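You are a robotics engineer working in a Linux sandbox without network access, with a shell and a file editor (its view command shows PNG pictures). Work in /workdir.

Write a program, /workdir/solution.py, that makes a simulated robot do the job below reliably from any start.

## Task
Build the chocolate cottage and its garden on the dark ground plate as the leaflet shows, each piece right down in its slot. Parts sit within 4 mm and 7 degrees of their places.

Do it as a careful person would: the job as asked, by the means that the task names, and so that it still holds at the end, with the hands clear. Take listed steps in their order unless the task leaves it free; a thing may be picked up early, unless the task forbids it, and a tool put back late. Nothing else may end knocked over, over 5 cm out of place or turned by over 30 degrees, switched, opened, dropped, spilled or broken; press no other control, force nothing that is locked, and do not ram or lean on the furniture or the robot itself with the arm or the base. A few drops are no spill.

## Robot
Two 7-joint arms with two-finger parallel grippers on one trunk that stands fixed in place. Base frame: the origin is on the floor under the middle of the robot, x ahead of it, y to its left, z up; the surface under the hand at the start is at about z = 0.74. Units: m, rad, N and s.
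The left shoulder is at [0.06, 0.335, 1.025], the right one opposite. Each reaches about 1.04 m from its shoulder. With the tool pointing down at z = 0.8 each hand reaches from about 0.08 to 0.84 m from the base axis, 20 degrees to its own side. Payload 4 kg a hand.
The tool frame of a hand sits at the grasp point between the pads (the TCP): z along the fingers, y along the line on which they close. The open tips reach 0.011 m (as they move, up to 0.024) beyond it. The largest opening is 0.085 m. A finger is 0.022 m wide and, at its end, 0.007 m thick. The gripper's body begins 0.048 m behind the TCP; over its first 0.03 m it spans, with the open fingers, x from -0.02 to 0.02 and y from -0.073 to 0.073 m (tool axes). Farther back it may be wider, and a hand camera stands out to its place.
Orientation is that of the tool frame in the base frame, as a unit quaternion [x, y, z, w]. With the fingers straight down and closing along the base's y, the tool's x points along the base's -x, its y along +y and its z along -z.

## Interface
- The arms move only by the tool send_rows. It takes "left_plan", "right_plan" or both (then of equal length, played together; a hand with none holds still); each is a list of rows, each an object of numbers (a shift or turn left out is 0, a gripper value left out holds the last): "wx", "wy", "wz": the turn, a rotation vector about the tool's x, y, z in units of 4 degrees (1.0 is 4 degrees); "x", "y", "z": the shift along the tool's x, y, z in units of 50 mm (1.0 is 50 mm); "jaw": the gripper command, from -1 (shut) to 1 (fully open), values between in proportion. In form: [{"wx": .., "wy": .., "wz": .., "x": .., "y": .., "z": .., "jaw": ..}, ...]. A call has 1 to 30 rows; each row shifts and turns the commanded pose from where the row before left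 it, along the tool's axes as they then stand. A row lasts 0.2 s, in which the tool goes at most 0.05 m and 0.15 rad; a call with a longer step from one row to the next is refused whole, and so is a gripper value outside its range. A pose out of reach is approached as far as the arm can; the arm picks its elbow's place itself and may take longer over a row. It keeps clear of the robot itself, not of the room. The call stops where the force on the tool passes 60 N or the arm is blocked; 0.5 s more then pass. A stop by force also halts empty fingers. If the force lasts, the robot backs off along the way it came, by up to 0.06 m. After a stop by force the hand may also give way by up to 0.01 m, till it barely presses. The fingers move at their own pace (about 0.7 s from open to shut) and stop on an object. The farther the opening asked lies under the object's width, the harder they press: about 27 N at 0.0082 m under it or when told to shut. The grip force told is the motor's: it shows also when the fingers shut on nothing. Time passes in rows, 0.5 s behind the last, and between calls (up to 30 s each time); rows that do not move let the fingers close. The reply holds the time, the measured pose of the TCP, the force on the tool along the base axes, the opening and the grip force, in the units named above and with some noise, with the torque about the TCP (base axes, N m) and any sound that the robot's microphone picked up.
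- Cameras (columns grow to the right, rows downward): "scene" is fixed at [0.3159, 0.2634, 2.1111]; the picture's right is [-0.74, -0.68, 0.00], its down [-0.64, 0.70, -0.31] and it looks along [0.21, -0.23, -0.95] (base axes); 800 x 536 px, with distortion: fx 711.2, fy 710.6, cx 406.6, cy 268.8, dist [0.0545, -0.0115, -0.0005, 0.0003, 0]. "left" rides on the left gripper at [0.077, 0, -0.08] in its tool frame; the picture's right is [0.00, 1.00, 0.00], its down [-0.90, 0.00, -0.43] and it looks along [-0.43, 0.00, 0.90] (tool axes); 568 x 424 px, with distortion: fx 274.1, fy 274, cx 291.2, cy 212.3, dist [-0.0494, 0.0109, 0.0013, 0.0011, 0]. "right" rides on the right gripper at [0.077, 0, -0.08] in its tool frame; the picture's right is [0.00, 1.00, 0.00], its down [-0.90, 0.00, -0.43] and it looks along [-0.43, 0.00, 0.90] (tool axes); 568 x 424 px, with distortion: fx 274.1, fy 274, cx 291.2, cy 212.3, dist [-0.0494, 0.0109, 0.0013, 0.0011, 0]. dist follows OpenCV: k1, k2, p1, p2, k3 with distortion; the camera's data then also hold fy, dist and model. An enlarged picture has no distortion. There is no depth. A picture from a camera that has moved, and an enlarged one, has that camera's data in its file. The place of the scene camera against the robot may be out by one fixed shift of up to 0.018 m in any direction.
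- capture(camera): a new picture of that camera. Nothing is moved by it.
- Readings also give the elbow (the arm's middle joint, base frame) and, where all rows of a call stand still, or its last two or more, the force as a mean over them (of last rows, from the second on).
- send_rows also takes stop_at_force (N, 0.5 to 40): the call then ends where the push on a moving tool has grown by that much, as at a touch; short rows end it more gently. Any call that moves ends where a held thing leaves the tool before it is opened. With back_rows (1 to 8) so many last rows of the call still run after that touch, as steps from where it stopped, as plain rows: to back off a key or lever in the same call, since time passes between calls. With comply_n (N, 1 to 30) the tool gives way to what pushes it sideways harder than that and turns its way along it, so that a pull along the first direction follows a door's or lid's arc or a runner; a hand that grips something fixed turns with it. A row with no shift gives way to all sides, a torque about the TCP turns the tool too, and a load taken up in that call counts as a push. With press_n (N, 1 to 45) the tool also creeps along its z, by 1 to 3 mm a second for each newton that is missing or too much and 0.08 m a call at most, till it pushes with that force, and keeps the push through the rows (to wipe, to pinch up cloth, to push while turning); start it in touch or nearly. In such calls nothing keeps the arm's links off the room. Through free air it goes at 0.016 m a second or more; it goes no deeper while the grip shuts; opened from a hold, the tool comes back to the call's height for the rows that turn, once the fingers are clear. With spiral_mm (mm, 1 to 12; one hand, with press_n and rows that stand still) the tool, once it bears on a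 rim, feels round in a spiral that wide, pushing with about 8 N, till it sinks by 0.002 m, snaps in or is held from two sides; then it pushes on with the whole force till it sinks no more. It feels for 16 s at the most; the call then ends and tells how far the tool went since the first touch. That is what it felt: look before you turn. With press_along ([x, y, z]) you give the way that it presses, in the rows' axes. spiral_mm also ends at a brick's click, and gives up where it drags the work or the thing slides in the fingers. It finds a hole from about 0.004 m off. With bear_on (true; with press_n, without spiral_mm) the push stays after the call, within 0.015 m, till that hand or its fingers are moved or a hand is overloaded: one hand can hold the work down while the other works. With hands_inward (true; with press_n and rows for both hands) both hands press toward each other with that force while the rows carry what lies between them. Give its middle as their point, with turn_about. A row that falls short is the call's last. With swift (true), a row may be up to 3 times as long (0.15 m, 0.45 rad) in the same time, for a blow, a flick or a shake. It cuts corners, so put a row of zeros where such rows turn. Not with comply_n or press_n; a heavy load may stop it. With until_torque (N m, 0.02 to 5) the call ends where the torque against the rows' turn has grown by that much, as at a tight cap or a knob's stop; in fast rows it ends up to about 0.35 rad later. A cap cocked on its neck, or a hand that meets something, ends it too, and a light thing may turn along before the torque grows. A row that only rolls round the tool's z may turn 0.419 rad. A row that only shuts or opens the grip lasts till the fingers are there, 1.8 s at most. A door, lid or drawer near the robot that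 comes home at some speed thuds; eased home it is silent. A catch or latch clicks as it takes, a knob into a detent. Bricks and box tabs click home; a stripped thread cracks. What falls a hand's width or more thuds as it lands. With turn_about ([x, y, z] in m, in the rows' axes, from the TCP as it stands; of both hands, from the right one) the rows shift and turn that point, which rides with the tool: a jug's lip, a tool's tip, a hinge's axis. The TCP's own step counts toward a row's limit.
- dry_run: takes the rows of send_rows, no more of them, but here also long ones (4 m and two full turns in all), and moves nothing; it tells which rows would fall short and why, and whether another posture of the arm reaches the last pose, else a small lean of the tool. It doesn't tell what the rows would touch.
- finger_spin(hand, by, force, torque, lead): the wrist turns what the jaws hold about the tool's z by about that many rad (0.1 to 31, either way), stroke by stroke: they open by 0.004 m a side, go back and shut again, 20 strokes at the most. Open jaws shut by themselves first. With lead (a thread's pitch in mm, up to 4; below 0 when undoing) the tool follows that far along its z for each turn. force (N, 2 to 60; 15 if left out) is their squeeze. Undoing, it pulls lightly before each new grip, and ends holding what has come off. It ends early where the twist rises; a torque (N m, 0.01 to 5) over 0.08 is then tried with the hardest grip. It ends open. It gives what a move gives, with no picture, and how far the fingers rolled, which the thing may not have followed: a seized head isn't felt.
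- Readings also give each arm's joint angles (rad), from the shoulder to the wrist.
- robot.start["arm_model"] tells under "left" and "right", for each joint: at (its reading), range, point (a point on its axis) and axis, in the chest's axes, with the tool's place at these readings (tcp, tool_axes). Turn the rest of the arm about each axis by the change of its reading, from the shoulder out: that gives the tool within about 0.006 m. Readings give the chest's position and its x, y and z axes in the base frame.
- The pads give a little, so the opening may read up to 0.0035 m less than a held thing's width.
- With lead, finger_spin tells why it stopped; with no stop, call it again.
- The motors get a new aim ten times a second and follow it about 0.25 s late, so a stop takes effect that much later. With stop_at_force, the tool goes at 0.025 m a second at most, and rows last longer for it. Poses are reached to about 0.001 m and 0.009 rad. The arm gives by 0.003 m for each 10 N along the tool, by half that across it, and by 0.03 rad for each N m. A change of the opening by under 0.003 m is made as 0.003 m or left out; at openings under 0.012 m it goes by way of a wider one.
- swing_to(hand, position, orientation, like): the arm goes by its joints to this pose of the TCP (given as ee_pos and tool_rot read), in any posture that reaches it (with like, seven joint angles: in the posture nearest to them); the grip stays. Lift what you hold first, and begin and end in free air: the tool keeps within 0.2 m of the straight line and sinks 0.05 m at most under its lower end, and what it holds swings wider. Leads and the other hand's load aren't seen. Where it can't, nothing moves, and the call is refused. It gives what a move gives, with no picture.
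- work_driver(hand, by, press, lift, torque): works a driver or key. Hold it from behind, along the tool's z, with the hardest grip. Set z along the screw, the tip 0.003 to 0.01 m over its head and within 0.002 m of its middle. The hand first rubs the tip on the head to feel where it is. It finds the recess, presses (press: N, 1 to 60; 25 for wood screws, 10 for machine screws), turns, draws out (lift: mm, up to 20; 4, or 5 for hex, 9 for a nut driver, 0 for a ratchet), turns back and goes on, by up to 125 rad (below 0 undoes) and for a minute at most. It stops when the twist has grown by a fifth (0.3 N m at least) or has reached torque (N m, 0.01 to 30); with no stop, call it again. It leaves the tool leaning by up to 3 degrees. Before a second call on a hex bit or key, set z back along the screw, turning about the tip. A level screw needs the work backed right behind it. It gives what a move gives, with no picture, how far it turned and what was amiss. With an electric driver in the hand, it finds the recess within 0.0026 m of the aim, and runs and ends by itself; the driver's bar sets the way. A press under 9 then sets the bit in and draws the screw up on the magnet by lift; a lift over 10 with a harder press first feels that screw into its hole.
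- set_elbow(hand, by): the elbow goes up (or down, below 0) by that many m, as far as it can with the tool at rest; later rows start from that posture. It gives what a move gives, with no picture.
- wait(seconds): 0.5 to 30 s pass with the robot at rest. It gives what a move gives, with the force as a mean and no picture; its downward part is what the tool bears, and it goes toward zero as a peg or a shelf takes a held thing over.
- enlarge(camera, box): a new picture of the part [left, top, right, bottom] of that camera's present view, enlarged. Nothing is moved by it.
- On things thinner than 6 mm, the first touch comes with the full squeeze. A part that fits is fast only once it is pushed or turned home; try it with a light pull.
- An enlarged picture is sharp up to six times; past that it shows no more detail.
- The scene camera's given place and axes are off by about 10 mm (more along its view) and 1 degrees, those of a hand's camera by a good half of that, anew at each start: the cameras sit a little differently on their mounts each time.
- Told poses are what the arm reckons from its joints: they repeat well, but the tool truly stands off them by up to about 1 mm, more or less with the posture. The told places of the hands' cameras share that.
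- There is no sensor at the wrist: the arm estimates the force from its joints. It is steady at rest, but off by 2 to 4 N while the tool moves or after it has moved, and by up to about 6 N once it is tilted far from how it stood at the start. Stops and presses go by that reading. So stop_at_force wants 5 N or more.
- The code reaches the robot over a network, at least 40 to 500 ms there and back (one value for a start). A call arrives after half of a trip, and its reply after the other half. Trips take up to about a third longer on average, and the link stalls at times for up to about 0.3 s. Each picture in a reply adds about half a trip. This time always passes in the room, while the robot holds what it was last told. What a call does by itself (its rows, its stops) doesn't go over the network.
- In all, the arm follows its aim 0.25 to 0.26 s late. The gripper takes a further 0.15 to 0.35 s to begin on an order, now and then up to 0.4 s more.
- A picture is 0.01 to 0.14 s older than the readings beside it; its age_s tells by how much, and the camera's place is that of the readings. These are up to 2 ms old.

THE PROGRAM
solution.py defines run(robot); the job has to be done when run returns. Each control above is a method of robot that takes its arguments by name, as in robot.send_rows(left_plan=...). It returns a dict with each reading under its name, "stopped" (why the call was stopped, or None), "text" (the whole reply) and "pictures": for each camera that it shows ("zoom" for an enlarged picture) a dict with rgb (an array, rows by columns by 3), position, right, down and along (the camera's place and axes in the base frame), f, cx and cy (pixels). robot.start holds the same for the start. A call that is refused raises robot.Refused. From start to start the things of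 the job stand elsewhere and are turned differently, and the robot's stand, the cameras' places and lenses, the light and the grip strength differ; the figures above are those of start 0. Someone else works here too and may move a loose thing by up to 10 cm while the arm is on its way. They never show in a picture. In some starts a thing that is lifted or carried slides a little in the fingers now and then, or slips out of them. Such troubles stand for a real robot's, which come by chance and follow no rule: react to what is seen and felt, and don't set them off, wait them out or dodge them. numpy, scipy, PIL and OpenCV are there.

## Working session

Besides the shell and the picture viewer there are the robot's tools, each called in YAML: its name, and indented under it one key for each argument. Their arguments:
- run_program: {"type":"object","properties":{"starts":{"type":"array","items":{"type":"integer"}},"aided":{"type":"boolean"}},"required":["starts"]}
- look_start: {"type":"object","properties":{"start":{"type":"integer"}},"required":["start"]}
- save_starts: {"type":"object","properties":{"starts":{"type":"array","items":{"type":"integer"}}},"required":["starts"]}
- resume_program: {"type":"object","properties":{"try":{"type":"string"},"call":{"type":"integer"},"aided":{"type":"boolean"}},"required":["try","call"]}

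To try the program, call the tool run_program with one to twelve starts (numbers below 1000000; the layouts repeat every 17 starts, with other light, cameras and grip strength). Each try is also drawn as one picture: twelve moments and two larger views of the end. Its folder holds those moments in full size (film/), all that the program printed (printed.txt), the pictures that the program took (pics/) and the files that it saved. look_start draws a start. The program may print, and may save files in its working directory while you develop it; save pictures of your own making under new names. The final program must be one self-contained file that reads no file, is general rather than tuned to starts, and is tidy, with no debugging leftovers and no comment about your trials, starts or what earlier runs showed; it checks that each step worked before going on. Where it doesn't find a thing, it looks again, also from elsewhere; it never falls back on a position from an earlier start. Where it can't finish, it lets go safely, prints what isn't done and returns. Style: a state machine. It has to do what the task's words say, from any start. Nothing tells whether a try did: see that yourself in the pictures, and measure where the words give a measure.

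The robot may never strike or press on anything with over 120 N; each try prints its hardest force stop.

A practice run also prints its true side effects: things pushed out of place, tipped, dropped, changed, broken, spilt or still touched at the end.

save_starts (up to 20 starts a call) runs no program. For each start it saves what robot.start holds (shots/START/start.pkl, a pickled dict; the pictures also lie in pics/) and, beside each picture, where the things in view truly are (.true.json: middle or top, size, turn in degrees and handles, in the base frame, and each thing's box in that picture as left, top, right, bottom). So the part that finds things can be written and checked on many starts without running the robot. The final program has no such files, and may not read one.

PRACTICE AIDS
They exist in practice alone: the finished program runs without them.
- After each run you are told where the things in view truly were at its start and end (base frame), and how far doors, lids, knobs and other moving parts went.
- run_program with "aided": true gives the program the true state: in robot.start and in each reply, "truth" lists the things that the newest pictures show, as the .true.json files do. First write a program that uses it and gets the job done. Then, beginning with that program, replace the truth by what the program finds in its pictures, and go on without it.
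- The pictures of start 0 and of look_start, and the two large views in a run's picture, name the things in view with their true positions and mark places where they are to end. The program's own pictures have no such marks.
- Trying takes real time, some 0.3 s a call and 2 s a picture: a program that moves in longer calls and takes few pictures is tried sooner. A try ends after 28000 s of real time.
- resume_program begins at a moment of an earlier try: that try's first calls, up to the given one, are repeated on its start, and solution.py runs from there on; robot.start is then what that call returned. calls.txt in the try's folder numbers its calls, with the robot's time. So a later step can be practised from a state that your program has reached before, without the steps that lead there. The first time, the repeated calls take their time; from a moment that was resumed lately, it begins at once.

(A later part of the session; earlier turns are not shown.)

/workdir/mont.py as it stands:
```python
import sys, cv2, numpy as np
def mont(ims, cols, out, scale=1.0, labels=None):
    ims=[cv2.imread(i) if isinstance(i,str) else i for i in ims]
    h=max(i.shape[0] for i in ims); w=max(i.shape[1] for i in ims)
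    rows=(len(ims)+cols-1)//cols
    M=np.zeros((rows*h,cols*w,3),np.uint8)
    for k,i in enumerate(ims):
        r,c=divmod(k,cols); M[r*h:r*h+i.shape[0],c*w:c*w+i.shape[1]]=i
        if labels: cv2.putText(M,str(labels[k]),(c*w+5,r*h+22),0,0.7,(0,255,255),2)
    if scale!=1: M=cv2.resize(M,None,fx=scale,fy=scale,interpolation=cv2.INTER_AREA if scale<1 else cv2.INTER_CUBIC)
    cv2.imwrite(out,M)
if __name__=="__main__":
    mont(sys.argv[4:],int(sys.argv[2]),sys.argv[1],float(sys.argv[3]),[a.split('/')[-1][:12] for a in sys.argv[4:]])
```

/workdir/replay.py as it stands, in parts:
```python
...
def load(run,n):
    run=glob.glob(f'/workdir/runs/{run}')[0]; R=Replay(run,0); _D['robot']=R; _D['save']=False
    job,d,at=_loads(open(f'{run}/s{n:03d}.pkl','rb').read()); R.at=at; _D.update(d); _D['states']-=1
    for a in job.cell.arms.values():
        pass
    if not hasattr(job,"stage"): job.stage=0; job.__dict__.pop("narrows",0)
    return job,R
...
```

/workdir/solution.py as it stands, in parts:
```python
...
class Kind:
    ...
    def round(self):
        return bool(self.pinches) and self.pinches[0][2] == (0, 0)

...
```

```bash
cd /workdir && export OMP_NUM_THREADS=1; grep -n "^==" runs/018_start28/log.txt | sed -n 76,100p; python3 - <<'E'
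import json,glob,collections
c=collections.Counter()
for f in glob.glob('shots/*/pics/*.true.json'):
    for t in json.load(open(f))['things']:
        c[(t['name'],tuple(t['size']))]+=1
for k,v in sorted(c.items()): print(k,v)
E
cat lg.py; cat replay.py; cat dev_log.py
```

```text
616:== 76 CARRY [right roof] call 350 t 633 cpu 90
627:== 77 ALIGN [right roof] call 357 t 651 cpu 91
637:== 78 INSERT [right roof] call 363 t 659 cpu 93
645:== 79 RELEASE [right roof] call 366 t 663 cpu 94
649:== 80 CHECK [left roof] call 369 t 671 cpu 94
664:== 81 CHOOSE [left roof] call 372 t 672 cpu 95
666:== 82 LOCATE [left roof] call 372 t 672 cpu 97
673:== 83 PICK [left roof] call 376 t 681 cpu 97
683:== 84 HAND_OVER [left roof] call 385 t 694 cpu 97
704:== 85 CARRY [left roof] call 405 t 731 cpu 98
726:== 86 ALIGN [left roof] call 418 t 759 cpu 100
740:== 87 INSERT [left roof] call 426 t 771 cpu 103
746:== 88 RELEASE [left roof] call 429 t 776 cpu 104
750:== 89 CHECK [chimney top] call 432 t 782 cpu 104
766:== 90 CHOOSE [chimney top] call 435 t 784 cpu 105
768:== 91 LOCATE [chimney top] call 435 t 784 cpu 109
773:== 92 PICK [chimney top] call 438 t 803 cpu 110
790:== 93 CARRY [chimney top] call 469 t 842 cpu 110
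801:== 94 ALIGN [chimney top] call 477 t 864 cpu 112
808:== 95 INSERT [chimney top] call 481 t 870 cpu 113
814:== 96 RELEASE [chimney top] call 484 t 874 cpu 115
818:== 97 CHECK [wafer roll] call 487 t 880 cpu 115
834:== 98 CHOOSE [wafer roll] call 490 t 882 cpu 116
836:== 99 LOCATE [wafer roll] call 490 t 882 cpu 121
843:== 100 PICK [wafer roll] call 494 t 895 cpu 121
('chocolate chimney', (0.02, 0.02, 0.111)) 51
('chocolate fence', (0.046, 0.006, 0.037)) 153
('chocolate gable', (0.107, 0.008, 0.096)) 102
('chocolate ground plate', (0.264, 0.204, 0.017)) 51
('chocolate roof', (0.058, 0.116, 0.018)) 102
('chocolate side wall', (0.082, 0.008, 0.063)) 102
('lower tree half', (0.054, 0.006, 0.087)) 51
('pink chocolate door', (0.026, 0.006, 0.052)) 51
('toadstool stalk', (0.014, 0.014, 0.033)) 51
('upper tree half', (0.054, 0.006, 0.101)) 51
('wafer roll', (0.011, 0.011, 0.11)) 51
"""lg.py RUN from to [regex to drop]: raw log lines of these states"""
import sys,re,glob
run=glob.glob(f'/workdir/runs/{sys.argv[1]}')[0]; a,b=int(sys.argv[2]),int(sys.argv[3]); drop=sys.argv[4] if len(sys.argv)>4 else 'agree'; n=0
for l in open(run+'/log.txt'):
    m=re.match(r'== (\d+)',l); n=int(m[1]) if m else n
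    if a<=n<=b and not re.search(drop,l): print(re.sub(r'\s+',' ',l.replace('send_ ','').replace('the force on the tool changed by as much as was asked; the commanded pose now lies',''))[:230])
"""replay.py RUN STATE [count]: re-runs states offline on the recorded replies; overlays go to v/o*.png"""
import sys,glob,pickle,os
sys.path.insert(0,'/workdir')
exec(''.join(open(f).read() for f in sorted(glob.glob('/workdir/src/*.py')))+open('/workdir/dev_log.py').read())
from mont import mont
def overlay(view,traced,gain=1.5):
    im=np.clip(view.rgb*gain,0,255).astype(np.uint8)[...,::-1].copy()
    tr=Trace(view,traced)
    if len(tr.points):
        s,o=tr.scan(5); ok=(s*(np.abs(o)<(1.2+0.35*tr.per_mm)[:,None])).max(1)>np.where(tr.plain,0.3,0.15)
        for p,k,m in zip(tr.pixels,ok,tr.plain): cv2.circle(im,tuple(np.rint(p*8).astype(int)),8,((0,255,0) if k else (0,0,255)) if m else (255,200,0),-1,cv2.LINE_AA,3)
    return im
class Replay:
    class Refused(Exception): pass
    def __init__(self,run,at):
        self.replies=pickle.load(open(run+'/replies.pkl','rb')); self.at=at
        self.files=[f for f in sorted(glob.glob(run+'/pics/*.png'),key=lambda f:int(os.path.basename(f).split('_')[0])) if not os.path.basename(f).startswith('000')]
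    def picture(self,p):
        p=dict(p); p['rgb']=cv2.imread(self.files[p['index']])[...,::-1].copy(); return p
    def __getattr__(self,control):
        def f(**a):
            pic=control in('capture','enlarge')
            while (self.replies[self.at][0] in('capture','enlarge'))!=pic:
                if not pic: return self.last()
                self.at+=1
            c,r=self.replies[self.at]; self.at+=1
            if isinstance(r,str): raise self.Refused(r)
            r=dict(r); ps=[self.picture(p) for p in r['pictures'].values()]
            r['pictures']={n:p for p in ps for n in('zoom','left','right')} if False else ({('zoom' if control=='enlarge' else a['camera']):ps[0]} if ps else {})
            return r
        return f
    def last(self):
        return [r for c,r in self.replies[:self.at] if not isinstance(r,str) and 'left_ee_pos' in r][-1]
def load(run,n):
    run=glob.glob(f'/workdir/runs/{run}')[0]; R=Replay(run,0); _D['robot']=R; _D['save']=False
    job,d,at=_loads(open(f'{run}/s{n:03d}.pkl','rb').read()); R.at=at; _D.update(d); _D['states']-=1
    for a in job.cell.arms.values():
        pass
    if not hasattr(job,"stage"): job.stage=0; job.__dict__.pop("narrows",0)
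    return job,R
IMS=[]
def hook(views,traced,r):
    for v in views: IMS.append((overlay(v,traced),f'{traced[0].kind.name[:12]} {r[0]:.2f}'))
if __name__=='__main__':
    job,R=load(sys.argv[1],int(sys.argv[2])); _D['hook']=hook
    try:
        for _ in range(int(sys.argv[3]) if len(sys.argv)>3 else 1): job.state=getattr(job,job.state.name.lower())()
    except (Setback,IndexError) as e: print('ENDED',repr(e))
    for f in glob.glob('/workdir/v/o*.png'): os.remove(f)
    for k in range(0,len(IMS),4): mont([i for i,_ in IMS[k:k+4]],2,f'/workdir/v/o{k//4}.png',1,[l for _,l in IMS[k:k+4]])
    print(len(IMS),'overlays')
# ---- development trailer: logs, state pickles
import pickle, time, io, base64, traceback, os
np.set_printoptions(precision=2, suppress=True, linewidth=200)
_KINDS = {k.name: k for k in list(globals().values()) if isinstance(k, Kind)}
_SHAPES = {**{k.name: k.shape for k in _KINDS.values()}, "table": TABLE}
_STEPS = leaflet_steps()
_D = dict(calls=0, pics=0, states=0, replies=[], robot=None, out=None, t=0.0, save=True)
STOP_AT, RESUME = None, None


def log(*a):
    line_ = " ".join(str(v) for v in a)
    if _D["out"]:
        _D["out"].write(line_ + "\n"); _D["out"].flush()
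    else:
        print(line_)


class _Pk(pickle.Pickler):
    def persistent_id(self, o):
        if isinstance(o, Kind): return ("kind", o.name)
        if isinstance(o, Step): return ("step", o.name)
        if isinstance(o, State): return ("state", o.name)
        if isinstance(o, Shape): return ("shape", [n for n, s in _SHAPES.items() if s is o][0])
        if isinstance(o, type) and o.__name__ in globals() and globals()[o.__name__] is o and o.__module__ == Job.__module__: return ("class", o.__name__)
        if o is _D["robot"]: return ("robot", 0)
        if isinstance(o, np.ndarray) and o.ndim == 3 and o.size > 100000: return ("none", 0)


class _Un(pickle.Unpickler):
    def persistent_load(self, p):
        k, n = p
        return dict(kind=lambda: _KINDS[n], shape=lambda: _SHAPES[n], robot=lambda: _D["robot"], none=lambda: None, state=lambda: State[n],
                    step=lambda: [s for s in _STEPS if s.name == n][0], **{"class": lambda: globals()[n]})[k]()


def _dumps(o):
    f = io.BytesIO(); _Pk(f).dump(o); return f.getvalue()


def _loads(b):
    return _Un(io.BytesIO(b)).load()


_call = Rig.call
def _logged_call(self, control, **a):
    try:
        r = _call(self, control, **a)
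    except Refusal as e:
        log("   REFUSED", str(e)[:230]); _D["replies"].append((control, str(e))); raise
    _D["calls"] += 1
    slim = {k: v for k, v in r.items() if k != "pictures"}
    slim["pictures"] = {c: {**{k: v for k, v in p.items() if k != "rgb"}, "index": _D["pics"]} for c, p in r.get("pictures", {}).items()}
    _D["pics"] += len(slim["pictures"]); _D["replies"].append((control, slim)); _D["t"] = r.get("time_s", _D["t"])
    if "truth" in r and r["truth"]: _D["truth"] = r["truth"]
    if control in ("send_rows", "swing_to"):
        h = a.get("hand") or ("left" if "left_plan" in a else "right"); rows = a.get(h + "_plan", [])
        snd = [l for l in r["text"].splitlines() if "sound" in l.lower() or "heard" in l.lower()]
        log(f"   {_D['calls']} {control[:5]} {h[0]} n{len(rows)}", "jaw" if rows and "jaw" in rows[0] else "", np.array(r[h + "_ee_pos"]) * 1000, "F", np.round(r[h + "_force"]), "open", round(r[h + "_opening"] * 1000, 1),
            r[h + "_gripper_force"], "t", round(_D["t"]), ("STOP " + str(r["stopped"])[:150]) if r["stopped"] else "", *snd,
            ("dq %.2f" % np.abs(np.array(r[h + "_joint angles"]) - a["like"]).max()) if "like" in a else "")
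    return r
Rig.call = _logged_call

_agreement = agreement
def agreement(views, traced):
    r = _agreement(views, traced)
    if not (_D.get("quiet") and r[0] > 0.7): log(f"      agree {traced[0].kind.name} {r[0]:.2f} n{r[1]} pic{_D['pics']}", *[np.round(v.station.change / np.repeat([MM, DEG], 3), 1) for v in views if len(traced) > 1 or not traced[0].kind.pinches])
    if "hook" in _D: _D["hook"](views, traced, r)
    return r

_measure = Job.measure
def _logged_measure(self, wide=False):
    _measure(self, wide)
    seat, h, stray = self.offset(); p = self.plan.piece; u = np.repeat([MM, DEG], 3)
    log(f"    MEASURE h {h / MM:.1f} stray {stray / MM:.2f} off", untwist(inv(seat) @ p.pose) / u, "inhand", untwist(p.local @ self.plan.place.grip) / u, "plate", untwist(self.cell.plate.pose)[[0, 1, 5]] / u[[0, 1, 5]])
Job.measure = _logged_measure


def _pose_text(t):
    T = t.pose
    return f"{t.kind.name} {np.round(t.middle * 1000, 1)} yaw {np.degrees(np.arctan2(T[1, 0], T[0, 0])):.1f} tilt {np.degrees(np.arccos(np.clip(T[2, 2], -1, 1))):.1f}"


def _wrap(state):
    name = state.name.lower(); method = getattr(Job, name)
    def wrapped(self):
        _D["states"] += 1; n = _D["states"]; t0 = time.process_time()
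        if _D["save"]:
            open(f"s{n:03d}.pkl", "wb").write(_dumps((self, {k: _D[k] for k in ("calls", "pics", "states")}, len(_D["replies"]))))
        log(f"== {n} {state.name} [{self.todo[0].name if self.todo else ''}] call {_D['calls']} t {_D['t']:.0f} cpu {t0:.0f}")
        if STOP_AT and STOP_AT(self): return State.DONE
        try:
            nxt = method(self)
        except Setback as e:
            log("  SETBACK", e); raise
        finally:
            if _D["save"]: pickle.dump(_D["replies"], open("replies.pkl", "wb"))
        if state is State.SURVEY:
            for t in self.cell.things:
                if t.parent is None or t in self.cell.strays: log("   ", _pose_text(t))
            log("    level", self.cell.level, *[untwist(inv(a.nominal) @ a.mount.local) / np.repeat([MM, DEG], 3) for a in self.cell.arms.values()])
        if state is State.CHOOSE and nxt in (State.LOCATE, State.CARRY, State.HAND_OVER, State.SET_DOWN):
            p = self.plan; d = lambda w: "-" if w is None else "w%.0f tilt %.0f back %.0f rise %.0f" % (w.width / MM, np.degrees(np.arccos(-(w.part @ w.grip)[2, 2])), w.back / MM, w.rise / MM)
            log(f"    PLAN {p.cost:.1f} {p.picker.hand} {d(p.pick)} -> {p.placer.hand} {d(p.place)} {'RELAY %s' % np.round(p.place.part[:2, 3] * 1000) if p.relayed else ''}{'MEET %s' % np.round(p.meeting.part[:3, 3] * 1000) if p.meeting else ''} cpu {time.process_time() - t0:.1f}")
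        if state in (State.LOCATE, State.CHECK):
            p = self.plan.piece; log("    AT", _pose_text(p))
            if state is State.CHECK:
                st = self.step
                log("    SEAT", st.name, untwist(inv(p.kind.nearest(self.cell.plate.pose @ st.seat, p.pose)) @ p.pose) / np.repeat([MM, DEG], 3))
            for t in _D.get("truth", []):
                if np.linalg.norm(np.array(t["centre"]) - p.middle) < 0.012: log("    TRUE", t["name"], np.array(t["centre"]) * 1000, t["yaw"], t["tilt"])
        return nxt
    setattr(Job, name, wrapped)
for _s in State:
    if _s is not State.DONE: _wrap(_s)


def run(robot):
    _D["robot"], _D["out"] = robot, open("log.txt", "w")
    if RESUME:
        job, d, _ = _loads(base64.b64decode(RESUME)); _D.update(calls=d["calls"], states=d["states"] - 1)
        if "left_ee_pos" in robot.start: job.cell.rig.reading = robot.start
    else:
        job = Job(robot); job.steps = _STEPS; job.step = _STEPS[0]
    _D['job'] = job
    try:
        job.run()
    except Exception:
        log(traceback.format_exc()); print(traceback.format_exc()[-900:])
    print("END t", _D["t"], "calls", _D["calls"], "pics", _D["pics"], "cpu", round(time.process_time()))
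```

```bash
cd /workdir && export OMP_NUM_THREADS=1; python3 lg.py 018_start28 83 89 'zzz' | cut -c1-200; python3 crop.py 018_start28 89 | tail -n 3
```

```text
== 83 PICK [left roof] call 376 t 681 cpu 97 
 377 r n1 jaw [ 771.5 -441.4 865.9] F [-0. 0. 0.] open 69.2 0.1 t 683 
 378 r n2 [ 803.7 -445.2 835. ] F [ 1. -0. 1.] open 69.2 0.1 t 684 
 379 r n8 [ 803. -444.9 803.4] F [0. 0. 1.] open 69.2 0.0 t 686 
 agree roof 1.00 n197 pic140 
 381 r n10 [ 803. -446.4 764.7] F [ 1. -1. 2.] open 69.2 0.0 t 689 
 382 r n1 [ 803.6 -445.4 764.8] F [ 2. -1. 2.] open 69.2 0.1 t 690 
 383 r n1 jaw [ 803.5 -445.1 764. ] F [ 2. -1. 2.] open 57.2 33.6 t 691 
 384 r n4 [ 803.1 -445.2 783.8] F [ 1. -1. -2.] open 57.2 34.0 t 693 
 385 r n2 [ 803.8 -444.3 834.3] F [ 2. -2. -0.] open 57.2 34.1 t 694 
== 84 HAND_OVER [left roof] call 385 t 694 cpu 97 
 386 swing l n0 [ 399.8 400. 1020.7] F [ 0. -0. 0.] open 85.2 0.0 t 698 dq 0.07 
 387 r n1 [ 803.6 -444.8 855.6] F [ 2. -1. -2.] open 57.2 34.0 t 698 
 388 swing r n0 [ 756.4 -397.7 858.9] F [ 1. -0. 0.] open 57.2 34.1 t 700 dq 0.02 
 389 swing r n0 [ 723.4 -322.2 903.4] F [ 1. -2. -2.] open 57.2 33.7 t 702 dq 0.04 
 390 swing r n0 [ 704.8 -223. 950.3] F [ 1. -3. -1.] open 57.2 34.2 t 705 dq 0.04 
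 391 swing r n0 [699.7 -96.9 949.8] F [ 1. -1. -1.] open 57.2 34.2 t 706 dq 0.01 
 392 swing r n0 [709. 56.3 950.1] F [ 0. -3. -2.] open 57.2 34.1 t 708 dq 0.02 
 393 r n3 [708.1 55.8 862.4] F [ 1. -2. -0.] open 57.2 34.3 t 710 
 394 swing l n0 [632. 153.9 917. ] F [-2. -3. 0.] open 85.2 0.0 t 716 dq 0.01 
 395 l n2 [678.9 138.5 910.7] F [-1. -3. 0.] open 85.2 0.1 t 717 
 agree roof 0.91 n308 pic142 
 agree roof 0.98 n307 pic142 
 398 l n1 jaw [678.9 138.3 911.4] F [-1. -2. -0.] open 69.2 0.0 t 719 
 399 l n1 [690.7 127. 891.2] F [ 0. -2. 0.] open 69.2 0.1 t 720 
 400 l n12 [709. 104.1 855.8] F [-1. -1. 1.] open 69.2 0.0 t 723 
 401 l n1 [709.6 103.3 856.5] F [-1. -1. 1.] open 69.2 0.0 t 724 
 402 l n1 [709.4 104.7 856.7] F [-1. -2. 0.] open 69.2 0.0 t 724 
 403 l n1 jaw [710.6 105.4 857.6] F [ 0. -1. 1.] open 53.2 30.8 t 726 
 404 r n1 jaw [708.8 56.1 862.3] F [ 2. -1. 1.] open 69.6 0.0 t 728 
 405 r n12 [678.3 21.1 914.7] F [ 2. -1. 2.] open 69.6 0.0 t 731 
== 85 CARRY [left roof] call 405 t 731 cpu 98 
 406 r n1 [678.7 21. 916.8] F [ 2. -1. 1.] open 69.6 0.0 t 732 
 407 r n1 [678.6 21.1 916.7] F [ 2. -1. 1.] open 69.6 0.1 t 732 
 408 swing r n0 [ 399.5 -399.9 1020. ] F [-0. 1. 2.] open 69.6 0.0 t 736 dq 0.03 
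 409 l n1 [709.2 104.8 866.7] F [-1. -3. -1.] open 53.6 24.8 t 737 
 410 swing l n0 [720.4 98.5 904.7] F [-2. -3. 0.] open 53.6 24.9 t 740 dq 0.01 
 411 swing l n0 [710.8 67.5 922.3] F [-2. -2. 0.] open 53.6 24.7 t 744 dq 0.02 
 412 swing l n0 [687.3 28.8 951.2] F [-2. -2. -1.] open 53.6 25.0 t 747 dq 0.02 
 413 swing l n0 [670.2 -21.3 951.2] F [-2. -1. -0.] open 53.6 24.9 t 750 dq 0.02 
 414 l n1 [670.2 -21.3 950.8] F [-1. -1. -0.] open 53.6 25.3 t 750 
 415 r n1 jaw [ 399.9 -399.8 1019.9] F [-0. 1. 2.] open 85.2 0.0 t 752 
 416 swing r n0 [ 566.8 -143.2 971.8] F [ 2. -3. 1.] open 85.2 0.1 t 759 dq 0.02 
 agree ground plate 0.89 n513 pic144 [-0.2 0.6 -0.4 0.1 -0.1 -0. ] [-0. 0.4 -0.6 0.1 0. -0.1] 
 agree roof 0.67 n134 pic144 
 agree roof 0.81 n154 pic144 
 agree roof 0.79 n153 pic144 
 agree roof 0.78 n154 pic144 
 agree roof 0.80 n152 pic144 
 agree roof 0.27 n156 pic144 
 agree roof 0.64 n158 pic144 
 agree roof 0.80 n153 pic144 
 MEASURE h 108.8 stray 5.12 off [-72.29 -3.41 81.14 -0.86 -0.78 0.15] inhand [-1.27 -2.8 2.34 -0.92 -0.74 0.17] plate [ 662.96 -53.15 -101.02] 
== 86 ALIGN [left roof] call 418 t 759 cpu 100 
 419 l n1 [668.3 -17.2 949.7] F [-1. -2. -1.] open 53.6 25.1 t 762 
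 420 l n23 [668.7 -17.4 859. ] F [-1. -2. 1.] open 53.6 24.8 t 768 
 421 l n1 [668.2 -17.4 858.9] F [-2. -3. -0.] open 53.6 25.0 t 769 
 agree ground plate 0.92 n646 pic146 [-0.2 0.4 -0.2 0. -0.1 0. ] [ 0. 0.5 -0.5 0.1 0. -0.1] 
 agree roof 0.72 n167 pic146 
 agree roof 0.89 n160 pic146 
 agree roof 0.88 n154 pic146 
 MEASURE h 18.1 stray 1.04 off [-11.43 0.53 14.22 -0.37 0.95 0.16] inhand [-0.59 -2.83 1.23 0.22 -0.93 -0.09] plate [ 662.77 -53.22 -101.07] 
 424 l n1 [668.3 -17.4 857.7] F [-2. -3. -0.] open 53.6 24.9 t 771 
 agree ground plate 0.93 n645 pic148 [-0. 0.3 -0.1 -0. -0.1 0. ] [ 0. 0.5 -0.5 0.1 0. -0.1] 
 agree roof 0.88 n153 pic148 
 agree roof 0.87 n151 pic148 
 MEASURE h 17.0 stray 0.89 off [-10.71 0.59 13.32 -0.17 0.6 -0.32] inhand [-0.57 -2.82 1.16 0.35 -0.95 -0.11] plate [ 662.8 -53.21 -101.08] 
== 87 INSERT [left roof] call 426 t 771 cpu 103 
 427 l n9 [669.3 -17.3 841.5] F [-1. -2. 0.] open 53.6 24.4 t 776 
 agree ground plate 0.91 n613 pic150 [-0.2 0.4 -0.2 0. -0.1 0. ] [ 0. 0.5 -0.5 0.1 0.1 -0.1] 
 agree roof 0.91 n127 pic150 
 agree roof 0.90 n126 pic150 
 MEASURE h 1.0 stray 1.13 off [-0.26 -0.6 1.26 0.1 0.75 -0.27] inhand [-0.8 -2.82 0.87 0.48 -0.74 -0.19] plate [ 662.65 -53.18 -101.06] 
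== 88 RELEASE [left roof] call 429 t 776 cpu 104 
 430 l n1 jaw [669.4 -17.4 841.5] F [-1. -2. 1.] open 64.8 0.0 t 779 
 431 l n4 [669.3 -16.6 861.5] F [-1. -2. 0.] open 64.8 0.1 t 780 
 432 l n3 [669.5 -17.8 949.6] F [-2. -2. 1.] open 64.8 0.1 t 782 
== 89 CHECK [chimney top] call 432 t 782 cpu 104 
 433 l n1 jaw [669.6 -17.7 950.5] F [-2. -2. 2.] open 84.8 0.1 t 784 
 agree ground plate 0.92 n599 pic152 [-0.4 0.6 -0.6 0.1 -0. -0. ] [-0.1 0.4 -0.5 0.1 0.1 -0.1] 
 agree roof 0.91 n176 pic152 
 agree roof 0.91 n176 pic152 
 agree ground plate 0.96 n277 pic152 [-0.4 0.6 -0.6 0.1 -0. -0. ] [-0.1 0.4 -0.5 0.1 0.1 -0.1] 
 agree roof 0.98 n126 pic152 
 agree gable 0.67 n3 pic152 
 agree gable 0.98 n44 pic152 
 agree side wall 0.90 n31 pic152 
 agree side wall 0.00 n0 pic152 
 agree chimney 0.59 n64 pic152 
 agree door 1.00 n52 pic152 
 AT roof [687.9 -40. 824. ] yaw 79.0 tilt 40.0 
 SEAT left roof [ 0.04 -0.18 0.38 0.13 0.03 0.03] 
 TRUE chocolate roof [689. -38. 822.] 79.0 40 
    AT roof [687.9 -40.  824. ] yaw 79.0 tilt 40.0
    SEAT left roof [ 0.04 -0.18  0.38  0.13  0.03  0.03]
    TRUE chocolate roof [689. -38. 822.] 79.0 40
```

View /workdir/v/m.png

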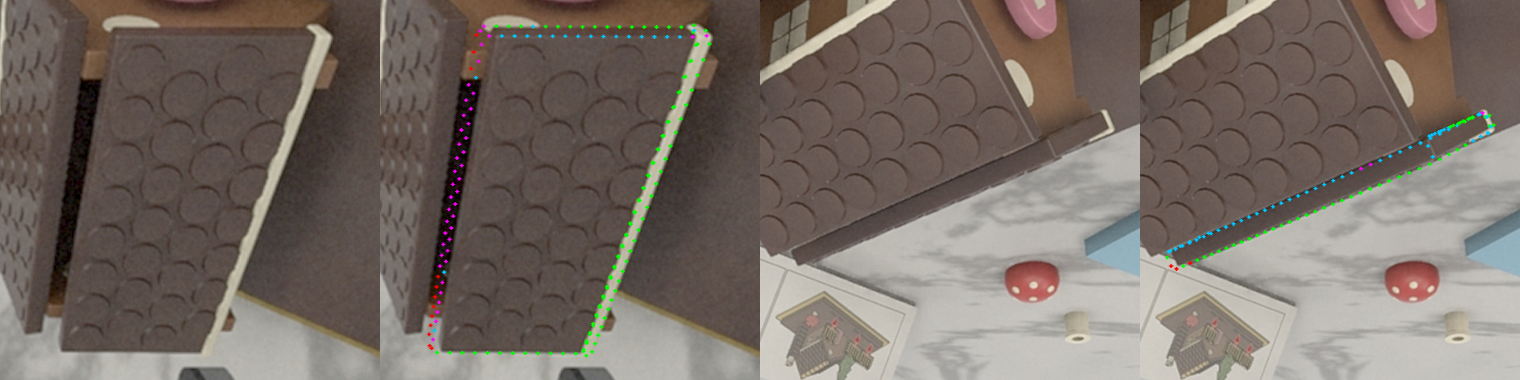

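```bash
cd /workdir && for r in runs/016_* runs/017_* runs/018_* runs/014_* runs/013_*; do echo -n "$r: "; awk '/^==/{st=$3; nm=$0} /jaw/ && nm ~ /roof/ && (st=="PICK"||st=="HAND_OVER") {for(i=1;i<=NF;i++) if($i=="open" && $(i+2)>3) printf "%s:%s %s/%s  ", substr(st,1,1), $3, $(i+1), $(i+2)}' $r/log.txt; echo; done; cat runs/018_start28/printed.txt | tail -n 12; grep -n "^ *40[0-5] " runs/018_start28/calls.txt | cut -c1-250
```

```text
runs/016_start0: P:r 57.3/22.7  P:r 57.3/21.4  H:l 56.8/25.9  
runs/016_start2: P:r 57.3/16.8  P:r 57.3/17.0  H:l 57.3/16.4  
runs/016_start3: P:r 57.2/21.3  P:r 57.2/21.0  H:l 56.8/20.5  
runs/016_start5: P:r 57.3/29.2  P:r 57.3/29.0  H:l 54.5/29.2  
runs/016_start6: P:r 57.1/22.7  P:r 57.1/22.6  H:l 55.6/24.4  
runs/016_start7: P:r 56.8/43.9  P:r 57.3/36.3  H:l 54.5/23.9  
runs/016_start8: P:r 57.2/27.2  P:r 57.2/26.9  P:r 57.2/26.9  H:l 54.8/27.1  
runs/016_start9: P:r 57.1/17.7  P:r 57.1/17.2  H:l 57.1/17.4  
runs/017_start10: 
runs/017_start11: 
runs/017_start12: 
runs/017_start13: 
runs/018_start25: P:r 57.2/19.9  P:r 57.2/19.7  P:r 57.2/19.9  
runs/018_start26: P:r 57.2/17.8  P:r 57.6/18.2  P:r 57.6/17.4  P:r 57.2/18.1  P:l 57.6/18.4  
runs/018_start27: P:r 57.1/19.1  P:r 57.1/19.3  H:l 57.1/19.0  
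runs/018_start28: P:r 56.8/40.7  P:r 57.2/33.6  H:l 53.2/30.8  
runs/018_start29: P:r 57.3/29.3  P:r 57.3/28.2  H:l 54.2/30.8  
runs/018_start30: P:r 57.3/31.8  P:r 57.3/30.5  H:l 55.0/31.2  
runs/018_start31: P:r 56.8/42.1  P:r 57.2/35.4  P:r 56.8/42.1  
runs/018_start32: P:r 57.2/19.8  P:r 57.2/18.3  H:l 57.2/18.2  
runs/014_start0: P:r 57.3/23.1  P:r 57.3/22.6  
runs/014_start1: P:r 57.1/31.4  P:r 57.1/31.9  H:l 55.1/25.2  
runs/014_start2: P:r 57.3/17.0  P:r 57.3/16.8  
runs/014_start3: P:r 57.2/21.4  P:r 57.2/21.3  
runs/014_start4: P:r 57.1/22.8  P:r 57.1/23.4  H:l 56.4/26.7  
runs/014_start5: P:r 57.3/29.7  P:r 57.3/28.7  
runs/013_start0: 
runs/013_start1: 
runs/013_start3: P:r 57.2/21.0  
Setback in CHOOSE: no grip takes the right roof to its place
Setback in CHOOSE: no grip takes the right roof to its place
Setback in CHOOSE: no grip takes the right roof to its place
Setback in CHOOSE: no grip takes the right roof to its place
Setback in CHOOSE: no grip takes the right roof to its place
Setback in CHOOSE: no grip takes the right roof to its place
Setback in CHOOSE: no grip takes the right roof to its place
Setback in CHOOSE: no grip takes the right roof to its place
Setback in CHOOSE: no grip takes the right roof to its place
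Setback in CHOOSE: no grip takes the right roof to its place
Not done: right roof, wafer roll, toadstool stalk, lower tree half, toadstool hat, upper tree half, middle fence, left fence, right fence
END t 1175.7 calls 609 pics 198 cpu 170
400:400 722.8 s send_rows
401:401 723.6 s send_rows
402:402 724.5 s send_rows
403:403 726.5 s send_rows
404:404 727.5 s send_rows
405:405 730.6 s send_rows
```

```bash
cd /workdir && for r in runs/016_start[578] runs/018_start2[89] runs/018_start3[01]; do echo "$r: "; awk '/^==/{st=$3; nm=$4" "$5} /jaw/ && (st=="PICK"||st=="HAND_OVER") {for(i=1;i<=NF;i++) if($i=="open" && $(i+2)>3) printf "%s %s:%s %s/%s  ", (st=="PICK"?nm:""), substr(st,1,1), $3, $(i+1), $(i+2)}' $r/log.txt; echo; done; cat exp3.py | head -n 60; cat exp_head.py
```

```text
runs/016_start5: 
[back gable] P:l 8.0/36.2   H:r 7.3/35.0  [front gable] P:l 8.0/35.7  [right wall] P:l 8.0/35.5  [left wall] P:l 8.0/35.7  [chimney] call P:l 19.5/31.2  [door] call P:l 25.5/34.3  [right roof] P:r 57.3/29.2  [left roof] P:r 57.3/29.0   H:l 54.5/29.2  [toadstool stalk] P:l 13.2/19.3  [lower tree P:r 4.7/33.1  [upper tree P:r 4.5/33.1  [middle fence] P:r 45.2/34.5  [left fence] P:r 6.0/34.0  [right fence] P:r 6.0/34.2  
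runs/016_start7: 
[back gable] P:l 8.0/45.2  [front gable] P:l 8.0/44.9  [right wall] P:l 8.0/45.1  [left wall] P:l 8.0/44.7  [chimney] call P:l 19.5/36.5  [door] call P:l 25.5/43.9  [right roof] P:r 56.8/43.9  [left roof] P:r 57.3/36.3   H:l 54.5/23.9  
runs/016_start8: 
[back gable] P:l 8.0/33.2  [front gable] P:l 8.0/32.9  [right wall] P:l 8.0/32.9  [left wall] P:l 8.0/32.4  [chimney] call P:l 19.6/27.1  [door] call P:l 25.6/32.0  [right roof] P:r 57.2/27.2  [right roof] P:r 57.2/26.9  [left roof] P:r 57.2/26.9   H:l 54.8/27.1  [toadstool stalk] P:r 12.8/16.4  [lower tree P:r 4.8/30.2  
runs/018_start28: 
[back gable] P:l 8.0/42.0   H:r 6.8/41.7  [front gable] P:l 74.8/40.6  [right wall] P:l 8.0/41.8  [left wall] P:l 8.0/41.9  [chimney] call P:l 19.6/32.6  [door] call P:l 25.6/40.9  [right roof] P:r 56.8/40.7  [left roof] P:r 57.2/33.6   H:l 53.2/30.8  
runs/018_start29: 
[back gable] P:l 8.2/35.5  [front gable] P:l 74.9/34.3  [right wall] P:l 8.2/35.8  [left wall] P:l 8.2/35.6  [left wall] P:l 8.2/35.9  [chimney] call P:l 19.5/28.2  [door] call P:l 26.1/34.9  [right roof] P:r 57.3/29.3  [left roof] P:r 57.3/28.2   H:l 54.2/30.8  [toadstool stalk] P:r 12.9/21.6  [lower tree P:r 4.7/33.7  [upper tree P:r 4.7/33.1  [middle fence] P:r 45.2/34.7  [left fence] P:r 5.9/34.3  [right fence] P:r 5.9/34.1  [right fence] P:r 5.9/34.6  
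runs/018_start30: 
[back gable] P:r 8.2/37.6  [front gable] P:l 74.9/36.2  [right wall] P:l 8.2/37.7  [left wall] P:l 8.2/38.2  [chimney] call P:r 19.5/33.0  [door] call P:l 25.7/37.0  [right roof] P:r 57.3/31.8  [left roof] P:r 57.3/30.5   H:l 55.0/31.2  [toadstool stalk] P:r 12.9/20.2  [lower tree P:r 3.9/34.5  [upper tree P:r 4.3/35.1  [middle fence] P:r 45.2/37.1  [left fence] P:r 5.9/36.4  [right fence] P:r 5.9/36.6  
runs/018_start31: 
[back gable] P:l 8.0/42.9  [front gable] P:l 8.0/43.3  [right wall] P:l 8.0/42.8  [left wall] P:l 8.0/42.3  [chimney] call P:l 19.6/34.1  [door] call P:l 25.6/42.0  [right roof] P:r 56.8/42.1  [left roof] P:r 57.2/35.4  [left roof] P:r 56.8/42.1  [toadstool stalk] P:r 12.7/22.8  [lower tree P:r 4.0/39.7  [upper tree P:r 4.0/39.5  [middle fence] P:r 45.2/41.4  [left fence] P:r 6.1/41.7  [right fence] P:r 6.1/41.1  
def run(robot):
    rig=Rig(robot); L,R=Arm(rig,'left'),Arm(rig,'right')
    for arm,name,at,yaw,z,w,dx,ops in ((L,'hat',[0.802,0.167,0.74],0,5.8,0.05,0.005,(38,37,36,35,34)),(L,'top',[0.79,0.294,0.74],0,7,0.035,0,(20,19,18,17,16.3)),(R,'wafer',[0.726,-0.507,0.74],-29,5.5,0.03,0.005,(12,11,10,9))):
        g=shift(at)@turn(Z,yaw)@shift([dx,0,0])@standing(0,0,z)@turn(Y,-20)@DOWN@turn(Z,180)@shift([0,0,-0.0235])
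        go2(arm,shift([-0.05,0,0.2])@g); arm.set_jaws(w); arm.glide(g@shift([0,0,-0.03])); arm.glide(g,0.01,stop_at_force=8); say(arm,name+' at')
        for o in ops:
            arm.set_jaws(w-0.008); arm.set_jaws(o/1000); print(name,o,arm.opening,arm.read('gripper_force'),arm.read('force'))
        arm.glide(shift([0,0,0.05])@g); arm.glide(shift([0,0,0.06])@g); keep(arm,name+'held',g[:3,3]+[0,0,0.04],2.5); print(name,arm.opening,arm.read('gripper_force'))
        arm.glide(shift([0,0,0.005])@g); arm.glide(g,0.005); arm.set_jaws(w); arm.glide(shift([-0.05,0,0.2])@g)
    go2(L,shift([0.45,0.3,1.03])@DOWN)
    rng=np.random.default_rng(1)
    for T in (shift([0.66,-0.08,0.86])@turn(Z,85)@turn(Y,-15)@DOWN@turn(Z,180),shift([0.76,-0.1,0.87])@turn(Y,-35)@DOWN@turn(Z,180)):
        go2(R,shift([0,0,0.1])@T)
        for mode in ('open','open','fb','fb','fb.5','fb.5','slow','slow'):
            R.glide(shift([0,0,0.03])@T); R.glide(shift([0,0,0.012])@T,0.01); aim=shift([0,0,0.012])@T; out=[]
            for k in range(6):
                e=R.tool[:3,3]-T[:3,3]; out.append('(%4.1f %4.1f|%.2f)'%(e[0]*1e3,e[1]*1e3,gap(R.tool,T)[1]/DEG))
                gain={'open':0,'fb':1,'fb.5':.5,'slow':float(k==0)}[mode]
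                d=np.array([-gain*e[0],-gain*e[1],-0.003]); v=T[:3,:3].T@d/0.05
                n=3 if mode=='slow' else 1
                R.send([dict(x=v[0]/n,y=v[1]/n,z=v[2]/n)]*n,**(dict(stop_at_force=7) if mode=='slow' else {}))
            print(mode,' '.join(out),rig.reading['stopped'])
import pickle,time
np.set_printoptions(precision=2,suppress=True,linewidth=160)
DOWN=pose(np.diag([-1.,1,-1]))
def go(arm,T):
    ps=arm.model.postures([T]); 
    if not ps: print('no posture',T); return
    q0=arm.joints; q1=min((p[1][0] for p in ps),key=lambda q:np.abs(q-q0).max())
    P=arm.model.forward(q0+np.linspace(0,1,400)[:,None]*(q1-q0))[0]; P[0]=arm.tool; P[-1]=T; out=[0]
    for k in range(1,400):
        d,a=gap(P[out[-1]],P[k])
        if d>0.04 or a>0.125 or k==399: out.append(k)
    t=arm.rig.reading['time_s']; st=arm.follow([P[k] for k in out[1:]])
    print(arm.hand,'rows',len(out),'minz',P[:,2,3].min().round(3),st,np.array(gap(arm.tool,T))*1000,'asked',q1,'got',arm.joints,arm.rig.reading['time_s']-t)
def go2(arm,T):
    ps=arm.model.postures([T]); 
    if not ps: print('no posture',T); return
    arm.swing(T,ps[0][1][0]); arm.rig.call('wait',seconds=0.5)
    print(arm.hand,'swing',np.round(gap(arm.tool,T),4),'asked',ps[0][1][0],'got',arm.joints)
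def keep(arm,name,P=None,k=1):
    if P is None: p=arm.picture()
    else:
        c=apply(inv(arm.tool@arm.nominal),np.array(P)); u=arm.lens['cx']+arm.lens['f']*c[0]/c[2]; v=arm.lens['cy']+arm.lens['f']*c[1]/c[2]
        hw,hh=284/k,212/k; u=np.clip(u,hw,568-hw); v=np.clip(v,hh,424-hh); p=arm.picture([u-hw,v-hh,u+hw,v+hh])
    p=dict(p); p['hand']=arm.hand; p['read']={k:v for k,v in arm.rig.reading.items() if k.startswith(('left_','right_'))}
    pickle.dump(p,open(name+'.pkl','wb')); cv2.imwrite(name+'.png',p['rgb'][...,::-1])
def looking(target,dist,R):
    cam=np.array([0.077,0,-0.08]); al=np.array([-0.43,0,0.903]); R=R[:3,:3]
    return pose(R,np.array(target)-R@al*dist-R@cam)
def say(arm,tag,ref=None):
    r=arm.rig.reading
    print(tag,'pos',(arm.tool[:3,3] if ref is None else apply(inv(ref),arm.tool[:3,3]))*1000,'F',arm.read('force'),'M',arm.read('moment'),'open',arm.opening,arm.read('gripper_force'),r['stopped'],'t',r['time_s'])
```

```bash
cd /workdir && cat build.py; cat > /tmp/exp4.py <<'E'
def run(robot):
    def jaw(o,h='right'):
        r=robot.send_rows(**{h+'_plan':[{'jaw':2*o/85.3-1}]}); out=[(round(r[h+'_opening']*1000,1),r[h+'_gripper_force'])]
        for _ in range(2):
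            r=robot.wait(seconds=0.5); out.append((round(r[h+'_opening']*1000,1),r[h+'_gripper_force']))
        return out
    for s in (0.3,0.8,1.3,2,2,3,3,4,5,6,7):
        print(s,jaw(57.4-s)); jaw(69)
    print('direct')
    for s in (6,2.5,6,1.5,5): print(s,jaw(57.4-s))
    jaw(69)
E
cp /tmp/exp4.py solution.py
```

```text
"""build.py [extra files...]: concatenates src/*.py (+ dev trailers) into solution.py"""
import sys,glob
text=''.join(open(f).read() for f in sorted(glob.glob('/workdir/src/*.py')))
for f in sys.argv[1:]: text+='\n\n'+open(f).read()
open('/workdir/solution.py','w').write(text); print(len(text.splitlines()),'lines')
```

resume_program:
  try: "018_start28"
  call: 382

```text
start 28: the program ran to its end; ended at 795 s after 84 calls; force stops 0; side effects: none; picture: runs/019_start28/film.png
truly, at the start (base frame, m): chocolate ground plate middle [0.663, -0.052, 0.748], turned -101.0 degrees; chocolate gable middle [0.747, 0.33, 0.792], turned -86.0 degrees; chocolate gable middle [0.698, 0.327, 0.792], turned -86.0 degrees; chocolate side wall middle [0.648, 0.324, 0.775], turned -86.0 degrees; chocolate side wall middle [0.598, 0.32, 0.775], turned -86.0 degrees; pink chocolate door middle [0.606, 0.201, 0.77], turned -86.0 degrees; chocolate chimney middle [0.74, 0.209, 0.799], turned -86.0 degrees; toadstool stalk middle [0.671, 0.205, 0.76], turned -86.0 degrees; lower tree half middle [0.638, -0.295, 0.787], turned -89.0 degrees; upper tree half middle [0.64, -0.385, 0.794], turned -89.0 degrees; chocolate fence middle [0.588, -0.297, 0.762], turned -89.0 degrees; chocolate fence middle [0.59, -0.386, 0.762], turned -89.0 degrees; chocolate fence middle [0.538, -0.298, 0.762], turned -89.0 degrees; chocolate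 roof middle [0.801, -0.275, 0.749], turned -68.0 degrees; chocolate roof middle [0.792, -0.393, 0.749], turned -95.0 degrees; wafer roll middle [0.739, -0.481, 0.745], turned -122.0 degrees
truly, at the end (base frame, m): chocolate ground plate middle [0.663, -0.052, 0.748], turned -101.0 degrees; chocolate gable middle [0.638, -0.053, 0.796], turned -101.0 degrees; chocolate gable middle [0.728, -0.07, 0.796], turned -101.0 degrees; chocolate side wall middle [0.69, -0.028, 0.779], turned -11.0 degrees; chocolate side wall middle [0.677, -0.095, 0.779], turned -12.0 degrees; pink chocolate door middle [0.628, -0.051, 0.774], turned -102.0 degrees; chocolate chimney middle [0.687, -0.135, 0.803], turned -101.0 degrees; toadstool stalk middle [0.67, 0.205, 0.76], turned -86.0 degrees; lower tree half middle [0.638, -0.295, 0.787], turned -89.0 degrees; upper tree half middle [0.64, -0.385, 0.794], turned -89.0 degrees; chocolate fence middle [0.588, -0.297, 0.762], turned -89.0 degrees; chocolate fence middle [0.59, -0.386, 0.762], turned -89.0 degrees; chocolate fence middle [0.538, -0.298, 0.762], turned -89.0 degrees; chocolate roof middle [0.679, -0.083, 0.824], turned -101.0 degrees; chocolate roof middle [0.83, -0.448, 0.749], turned -96.0 degrees; wafer roll middle [0.739, -0.481, 0.745], turned -122.0 degrees
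0.3 [(58.0, 2.9), (58.0, 2.4), (58.0, 2.8)]
0.8 [(57.2, 22.3), (57.6, 14.1), (66.4, 0.1)]
1.3 [(57.6, 8.3), (57.6, 8.9), (57.6, 8.3)]
2 [(57.6, 11.2), (57.6, 11.8), (57.6, 11.4)]
2 [(57.6, 8.4), (57.6, 8.6), (57.6, 9.3)]
3 [(57.2, 15.8), (57.2, 15.4), (57.2, 15.5)]
3 [(57.6, 14.4), (57.6, 14.3), (57.6, 14.7)]
4 [(57.2, 21.6), (57.2, 22.1), (57.2, 22.1)]
5 [(57.2, 23.7), (57.2, 23.7), (57.2, 23.5)]
6 [(57.2, 31.6), (57.2, 31.4), (57.2, 31.0)]
7 [(56.8, 39.4), (56.8, 40.4), (56.8, 39.8)]
direct
6 [(57.2, 31.8), (57.2, 32.4), (57.2, 31.6)]
2.5 [(57.6, 11.7), (57.6, 11.7), (57.6, 12.0)]
6 [(57.2, 30.2), (57.2, 29.8), (57.2, 30.4)]
1.5 [(57.6, 10.7), (57.6, 10.5), (57.6, 10.7)]
5 [(57.2, 22.8), (57.2, 22.1), (57.2, 23.1)]
```

```bash
cd /workdir && export OMP_NUM_THREADS=1; for r in runs/016_* runs/017_* runs/018_* runs/014_*; do awk '/^==/{st=$3; nm=$0} /jaw/ && nm !~ /roof/ && (st=="PICK"||st=="HAND_OVER") {for(i=1;i<=NF;i++) if($i=="open" && $(i+2)>3) {if(st=="PICK") last=$(i+1)"/"$(i+2); else printf "%s %s -> %s/%s; ", substr(nm,index(nm,"["),10), last, $(i+1), $(i+2)}}' $r/log.txt; done; echo; python3 lg.py 018_start28 104 112 | cut -c1-170 | head -n 80
```

```text
[back gabl 8.0/26.5 -> 7.5/26.9; [back gabl 8.0/36.2 -> 7.3/35.0; [back gabl 7.9/27.3 -> 7.6/27.7; [left wall 61.9/26.9 -> 7.9/27.5; [lower tre 5.3/19.9 -> 4.1/18.3; [right wal 62.4/20.4 -> 8.0/20.6; [back gabl 8.0/22.8 -> 7.6/23.2; [front gab 74.8/22.2 -> 8.0/22.5; [right wal 62.0/21.7 -> 8.0/22.5; [front gab 74.9/35.2 -> 8.2/35.8; [right wal 62.0/34.2 -> 8.2/35.1; [lower tre 5.2/20.1 -> 4.0/18.4; [back gabl 8.0/42.0 -> 6.8/41.7; [back gabl 8.0/23.0 -> 8.0/22.9; [back gabl 8.0/26.3 -> 7.5/27.4; [back gabl 8.2/26.9 -> 7.5/27.5; [back gabl 8.0/36.5 -> 7.3/35.7; 
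== 104 RELEASE [wafer roll] call 526 t 941 cpu 126 
 527 r n1 jaw [677.9 -60.9 877.5] F [-0. -2. 1.] open 17.6 0.2 t 944 
 528 r n4 [677.4 -61.4 896.9] F [ 1. -1. 2.] open 17.6 0.1 t 946 
 529 r n1 [678.3 -61. 915.9] F [ 1. -1. 2.] open 17.6 0.1 t 947 
== 105 CHECK [toadstool stalk] call 529 t 947 cpu 126 
 530 r n1 jaw [678.3 -61.1 915.9] F [ 1. -1. 2.] open 85.2 0.2 t 948 
 533 swing r n0 [ 399.5 -400.5 1020.1] F [ 2. -1. 1.] open 85.2 0.0 t 954 dq 0.06 
 534 swing l n0 [644.1 -5.7 965.4] F [-1. -2. 1.] open 85.2 0.0 t 967 dq 0.03 
 536 swing r n0 [ 659.3 -135.4 985.6] F [-1. -2. 1.] open 85.2 0.0 t 970 dq 0.01 
 SETBACK the wafer roll is not in its place 
== 106 RECOVER [wafer roll] call 537 t 970 cpu 129 
== 107 CHOOSE [wafer roll] call 537 t 970 cpu 129 
== 108 SURVEY [wafer roll] call 537 t 970 cpu 129 
 538 swing l n0 [653.5 47.5 932.9] F [-1. -2. 1.] open 85.2 0.1 t 974 dq 0.02 
 540 swing r n0 [ 685. -158.7 962.2] F [1. 1. 0.] open 85.2 0.0 t 978 dq 0.06 
 542 swing l n0 [541.7 -54.7 908.4] F [ 0. -1. 2.] open 85.2 0.0 t 982 dq 0.06 
 544 swing r n0 [ 637.9 -122.1 984.6] F [-2. -2. 1.] open 85.2 0.1 t 996 dq 0.02 
 546 l n2 [503.2 -23.3 907.8] F [-0. -2. -0.] open 85.2 0.1 t 998 
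 547 swing l n0 [646.5 49.9 954. ] F [-2. -3. -0.] open 85.2 0.1 t 1009 dq 0.08 
 548 l n2 [691.1 28.2 954.7] F [-2. -1. 1.] open 85.2 0.2 t 1010 
 550 swing r n0 [ 688.2 -159. 970.1] F [-1. -2. 2.] open 85.2 0.0 t 1022 dq 0.05 
 ground plate [663.5 -52.9 748.5] yaw -101.0 tilt 0.0 
 house rack [675.7 268.7 746. ] yaw -86.3 tilt 0.0 
 garden rack [ 588.8 -336.9 746. ] yaw -88.5 tilt 0.0 
 wafer roll [683.9 -58.4 848.5] yaw 79.0 tilt 89.9 
 toadstool hat [837.3 164.7 749.6] yaw -0.7 tilt 0.0 
 level 0.7400080219683858 [ -2.93 8.13 -11.85 0.14 -0.05 -0.51] [ 2.51 -0.14 8.61 -0.31 -0.3 0.45] 
== 109 CHOOSE [wafer roll] call 551 t 1022 cpu 135 
 PLAN 7.3 right w11 tilt 15 back 0 rise 70 -> right w11 tilt 15 back 0 rise 40 cpu 6.0 
== 110 LOCATE [wafer roll] call 551 t 1022 cpu 141 
 552 swing l n0 [ 399.9 400.2 1020.8] F [-1. -0. 2.] open 85.2 0.1 t 1036 dq 0.07 
 553 swing r n0 [608.6 -43.4 982.4] F [ 1. -0. 1.] open 85.2 0.0 t 1040 dq 0.10 
 AT wafer roll [684.1 -58.6 848.5] yaw 79.0 tilt 89.9 
 TRUE wafer roll [683. -58. 848.] -101.0 90 
== 111 PICK [wafer roll] call 554 t 1040 cpu 141 
 555 r n1 jaw [608.8 -43.7 982.4] F [ 1. -0. 1.] open 22.8 0.0 t 1042 
 556 r n2 [620.7 -46.4 938.6] F [-1. -0. 1.] open 22.8 0.0 t 1043 
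 557 r n8 [621.1 -46.3 909. ] F [ 1. -1. 2.] open 22.8 0.1 t 1046 
 559 r n10 [620.4 -46.2 869.2] F [-0. -1. 0.] open 22.8 0.1 t 1049 
 560 r n1 jaw [621.1 -47. 871.5] F [ 0. -3. 2.] open 10.0 1.2 t 1050 
 567 r n4 [620.7 -46.3 889.9] F [ 1. -1. 0.] open 9.6 0.1 t 1059 
 568 r n2 [620.9 -47. 938.8] F [2. 1. 1.] open 9.6 0.0 t 1060 
== 112 CARRY [wafer roll] call 568 t 1060 cpu 142 
 569 r n2 [620.2 -46.6 990.8] F [1. 0. 0.] open 9.6 0.1 t 1061 
 570 swing r n0 [660.3 72.3 989.5] F [-0. -0. 0.] open 9.6 0.0 t 1063 dq 0.07 
 571 swing r n0 [621.2 -50.1 990.2] F [ 2. -2. 0.] open 9.6 0.0 t 1066 dq 0.08 
 572 swing l n0 [663.1 80.2 982.9] F [-2. -2. 1.] open 85.2 0.0 t 1069 dq 0.10 
 SETBACK the wafer roll is not seen in the hand 
```

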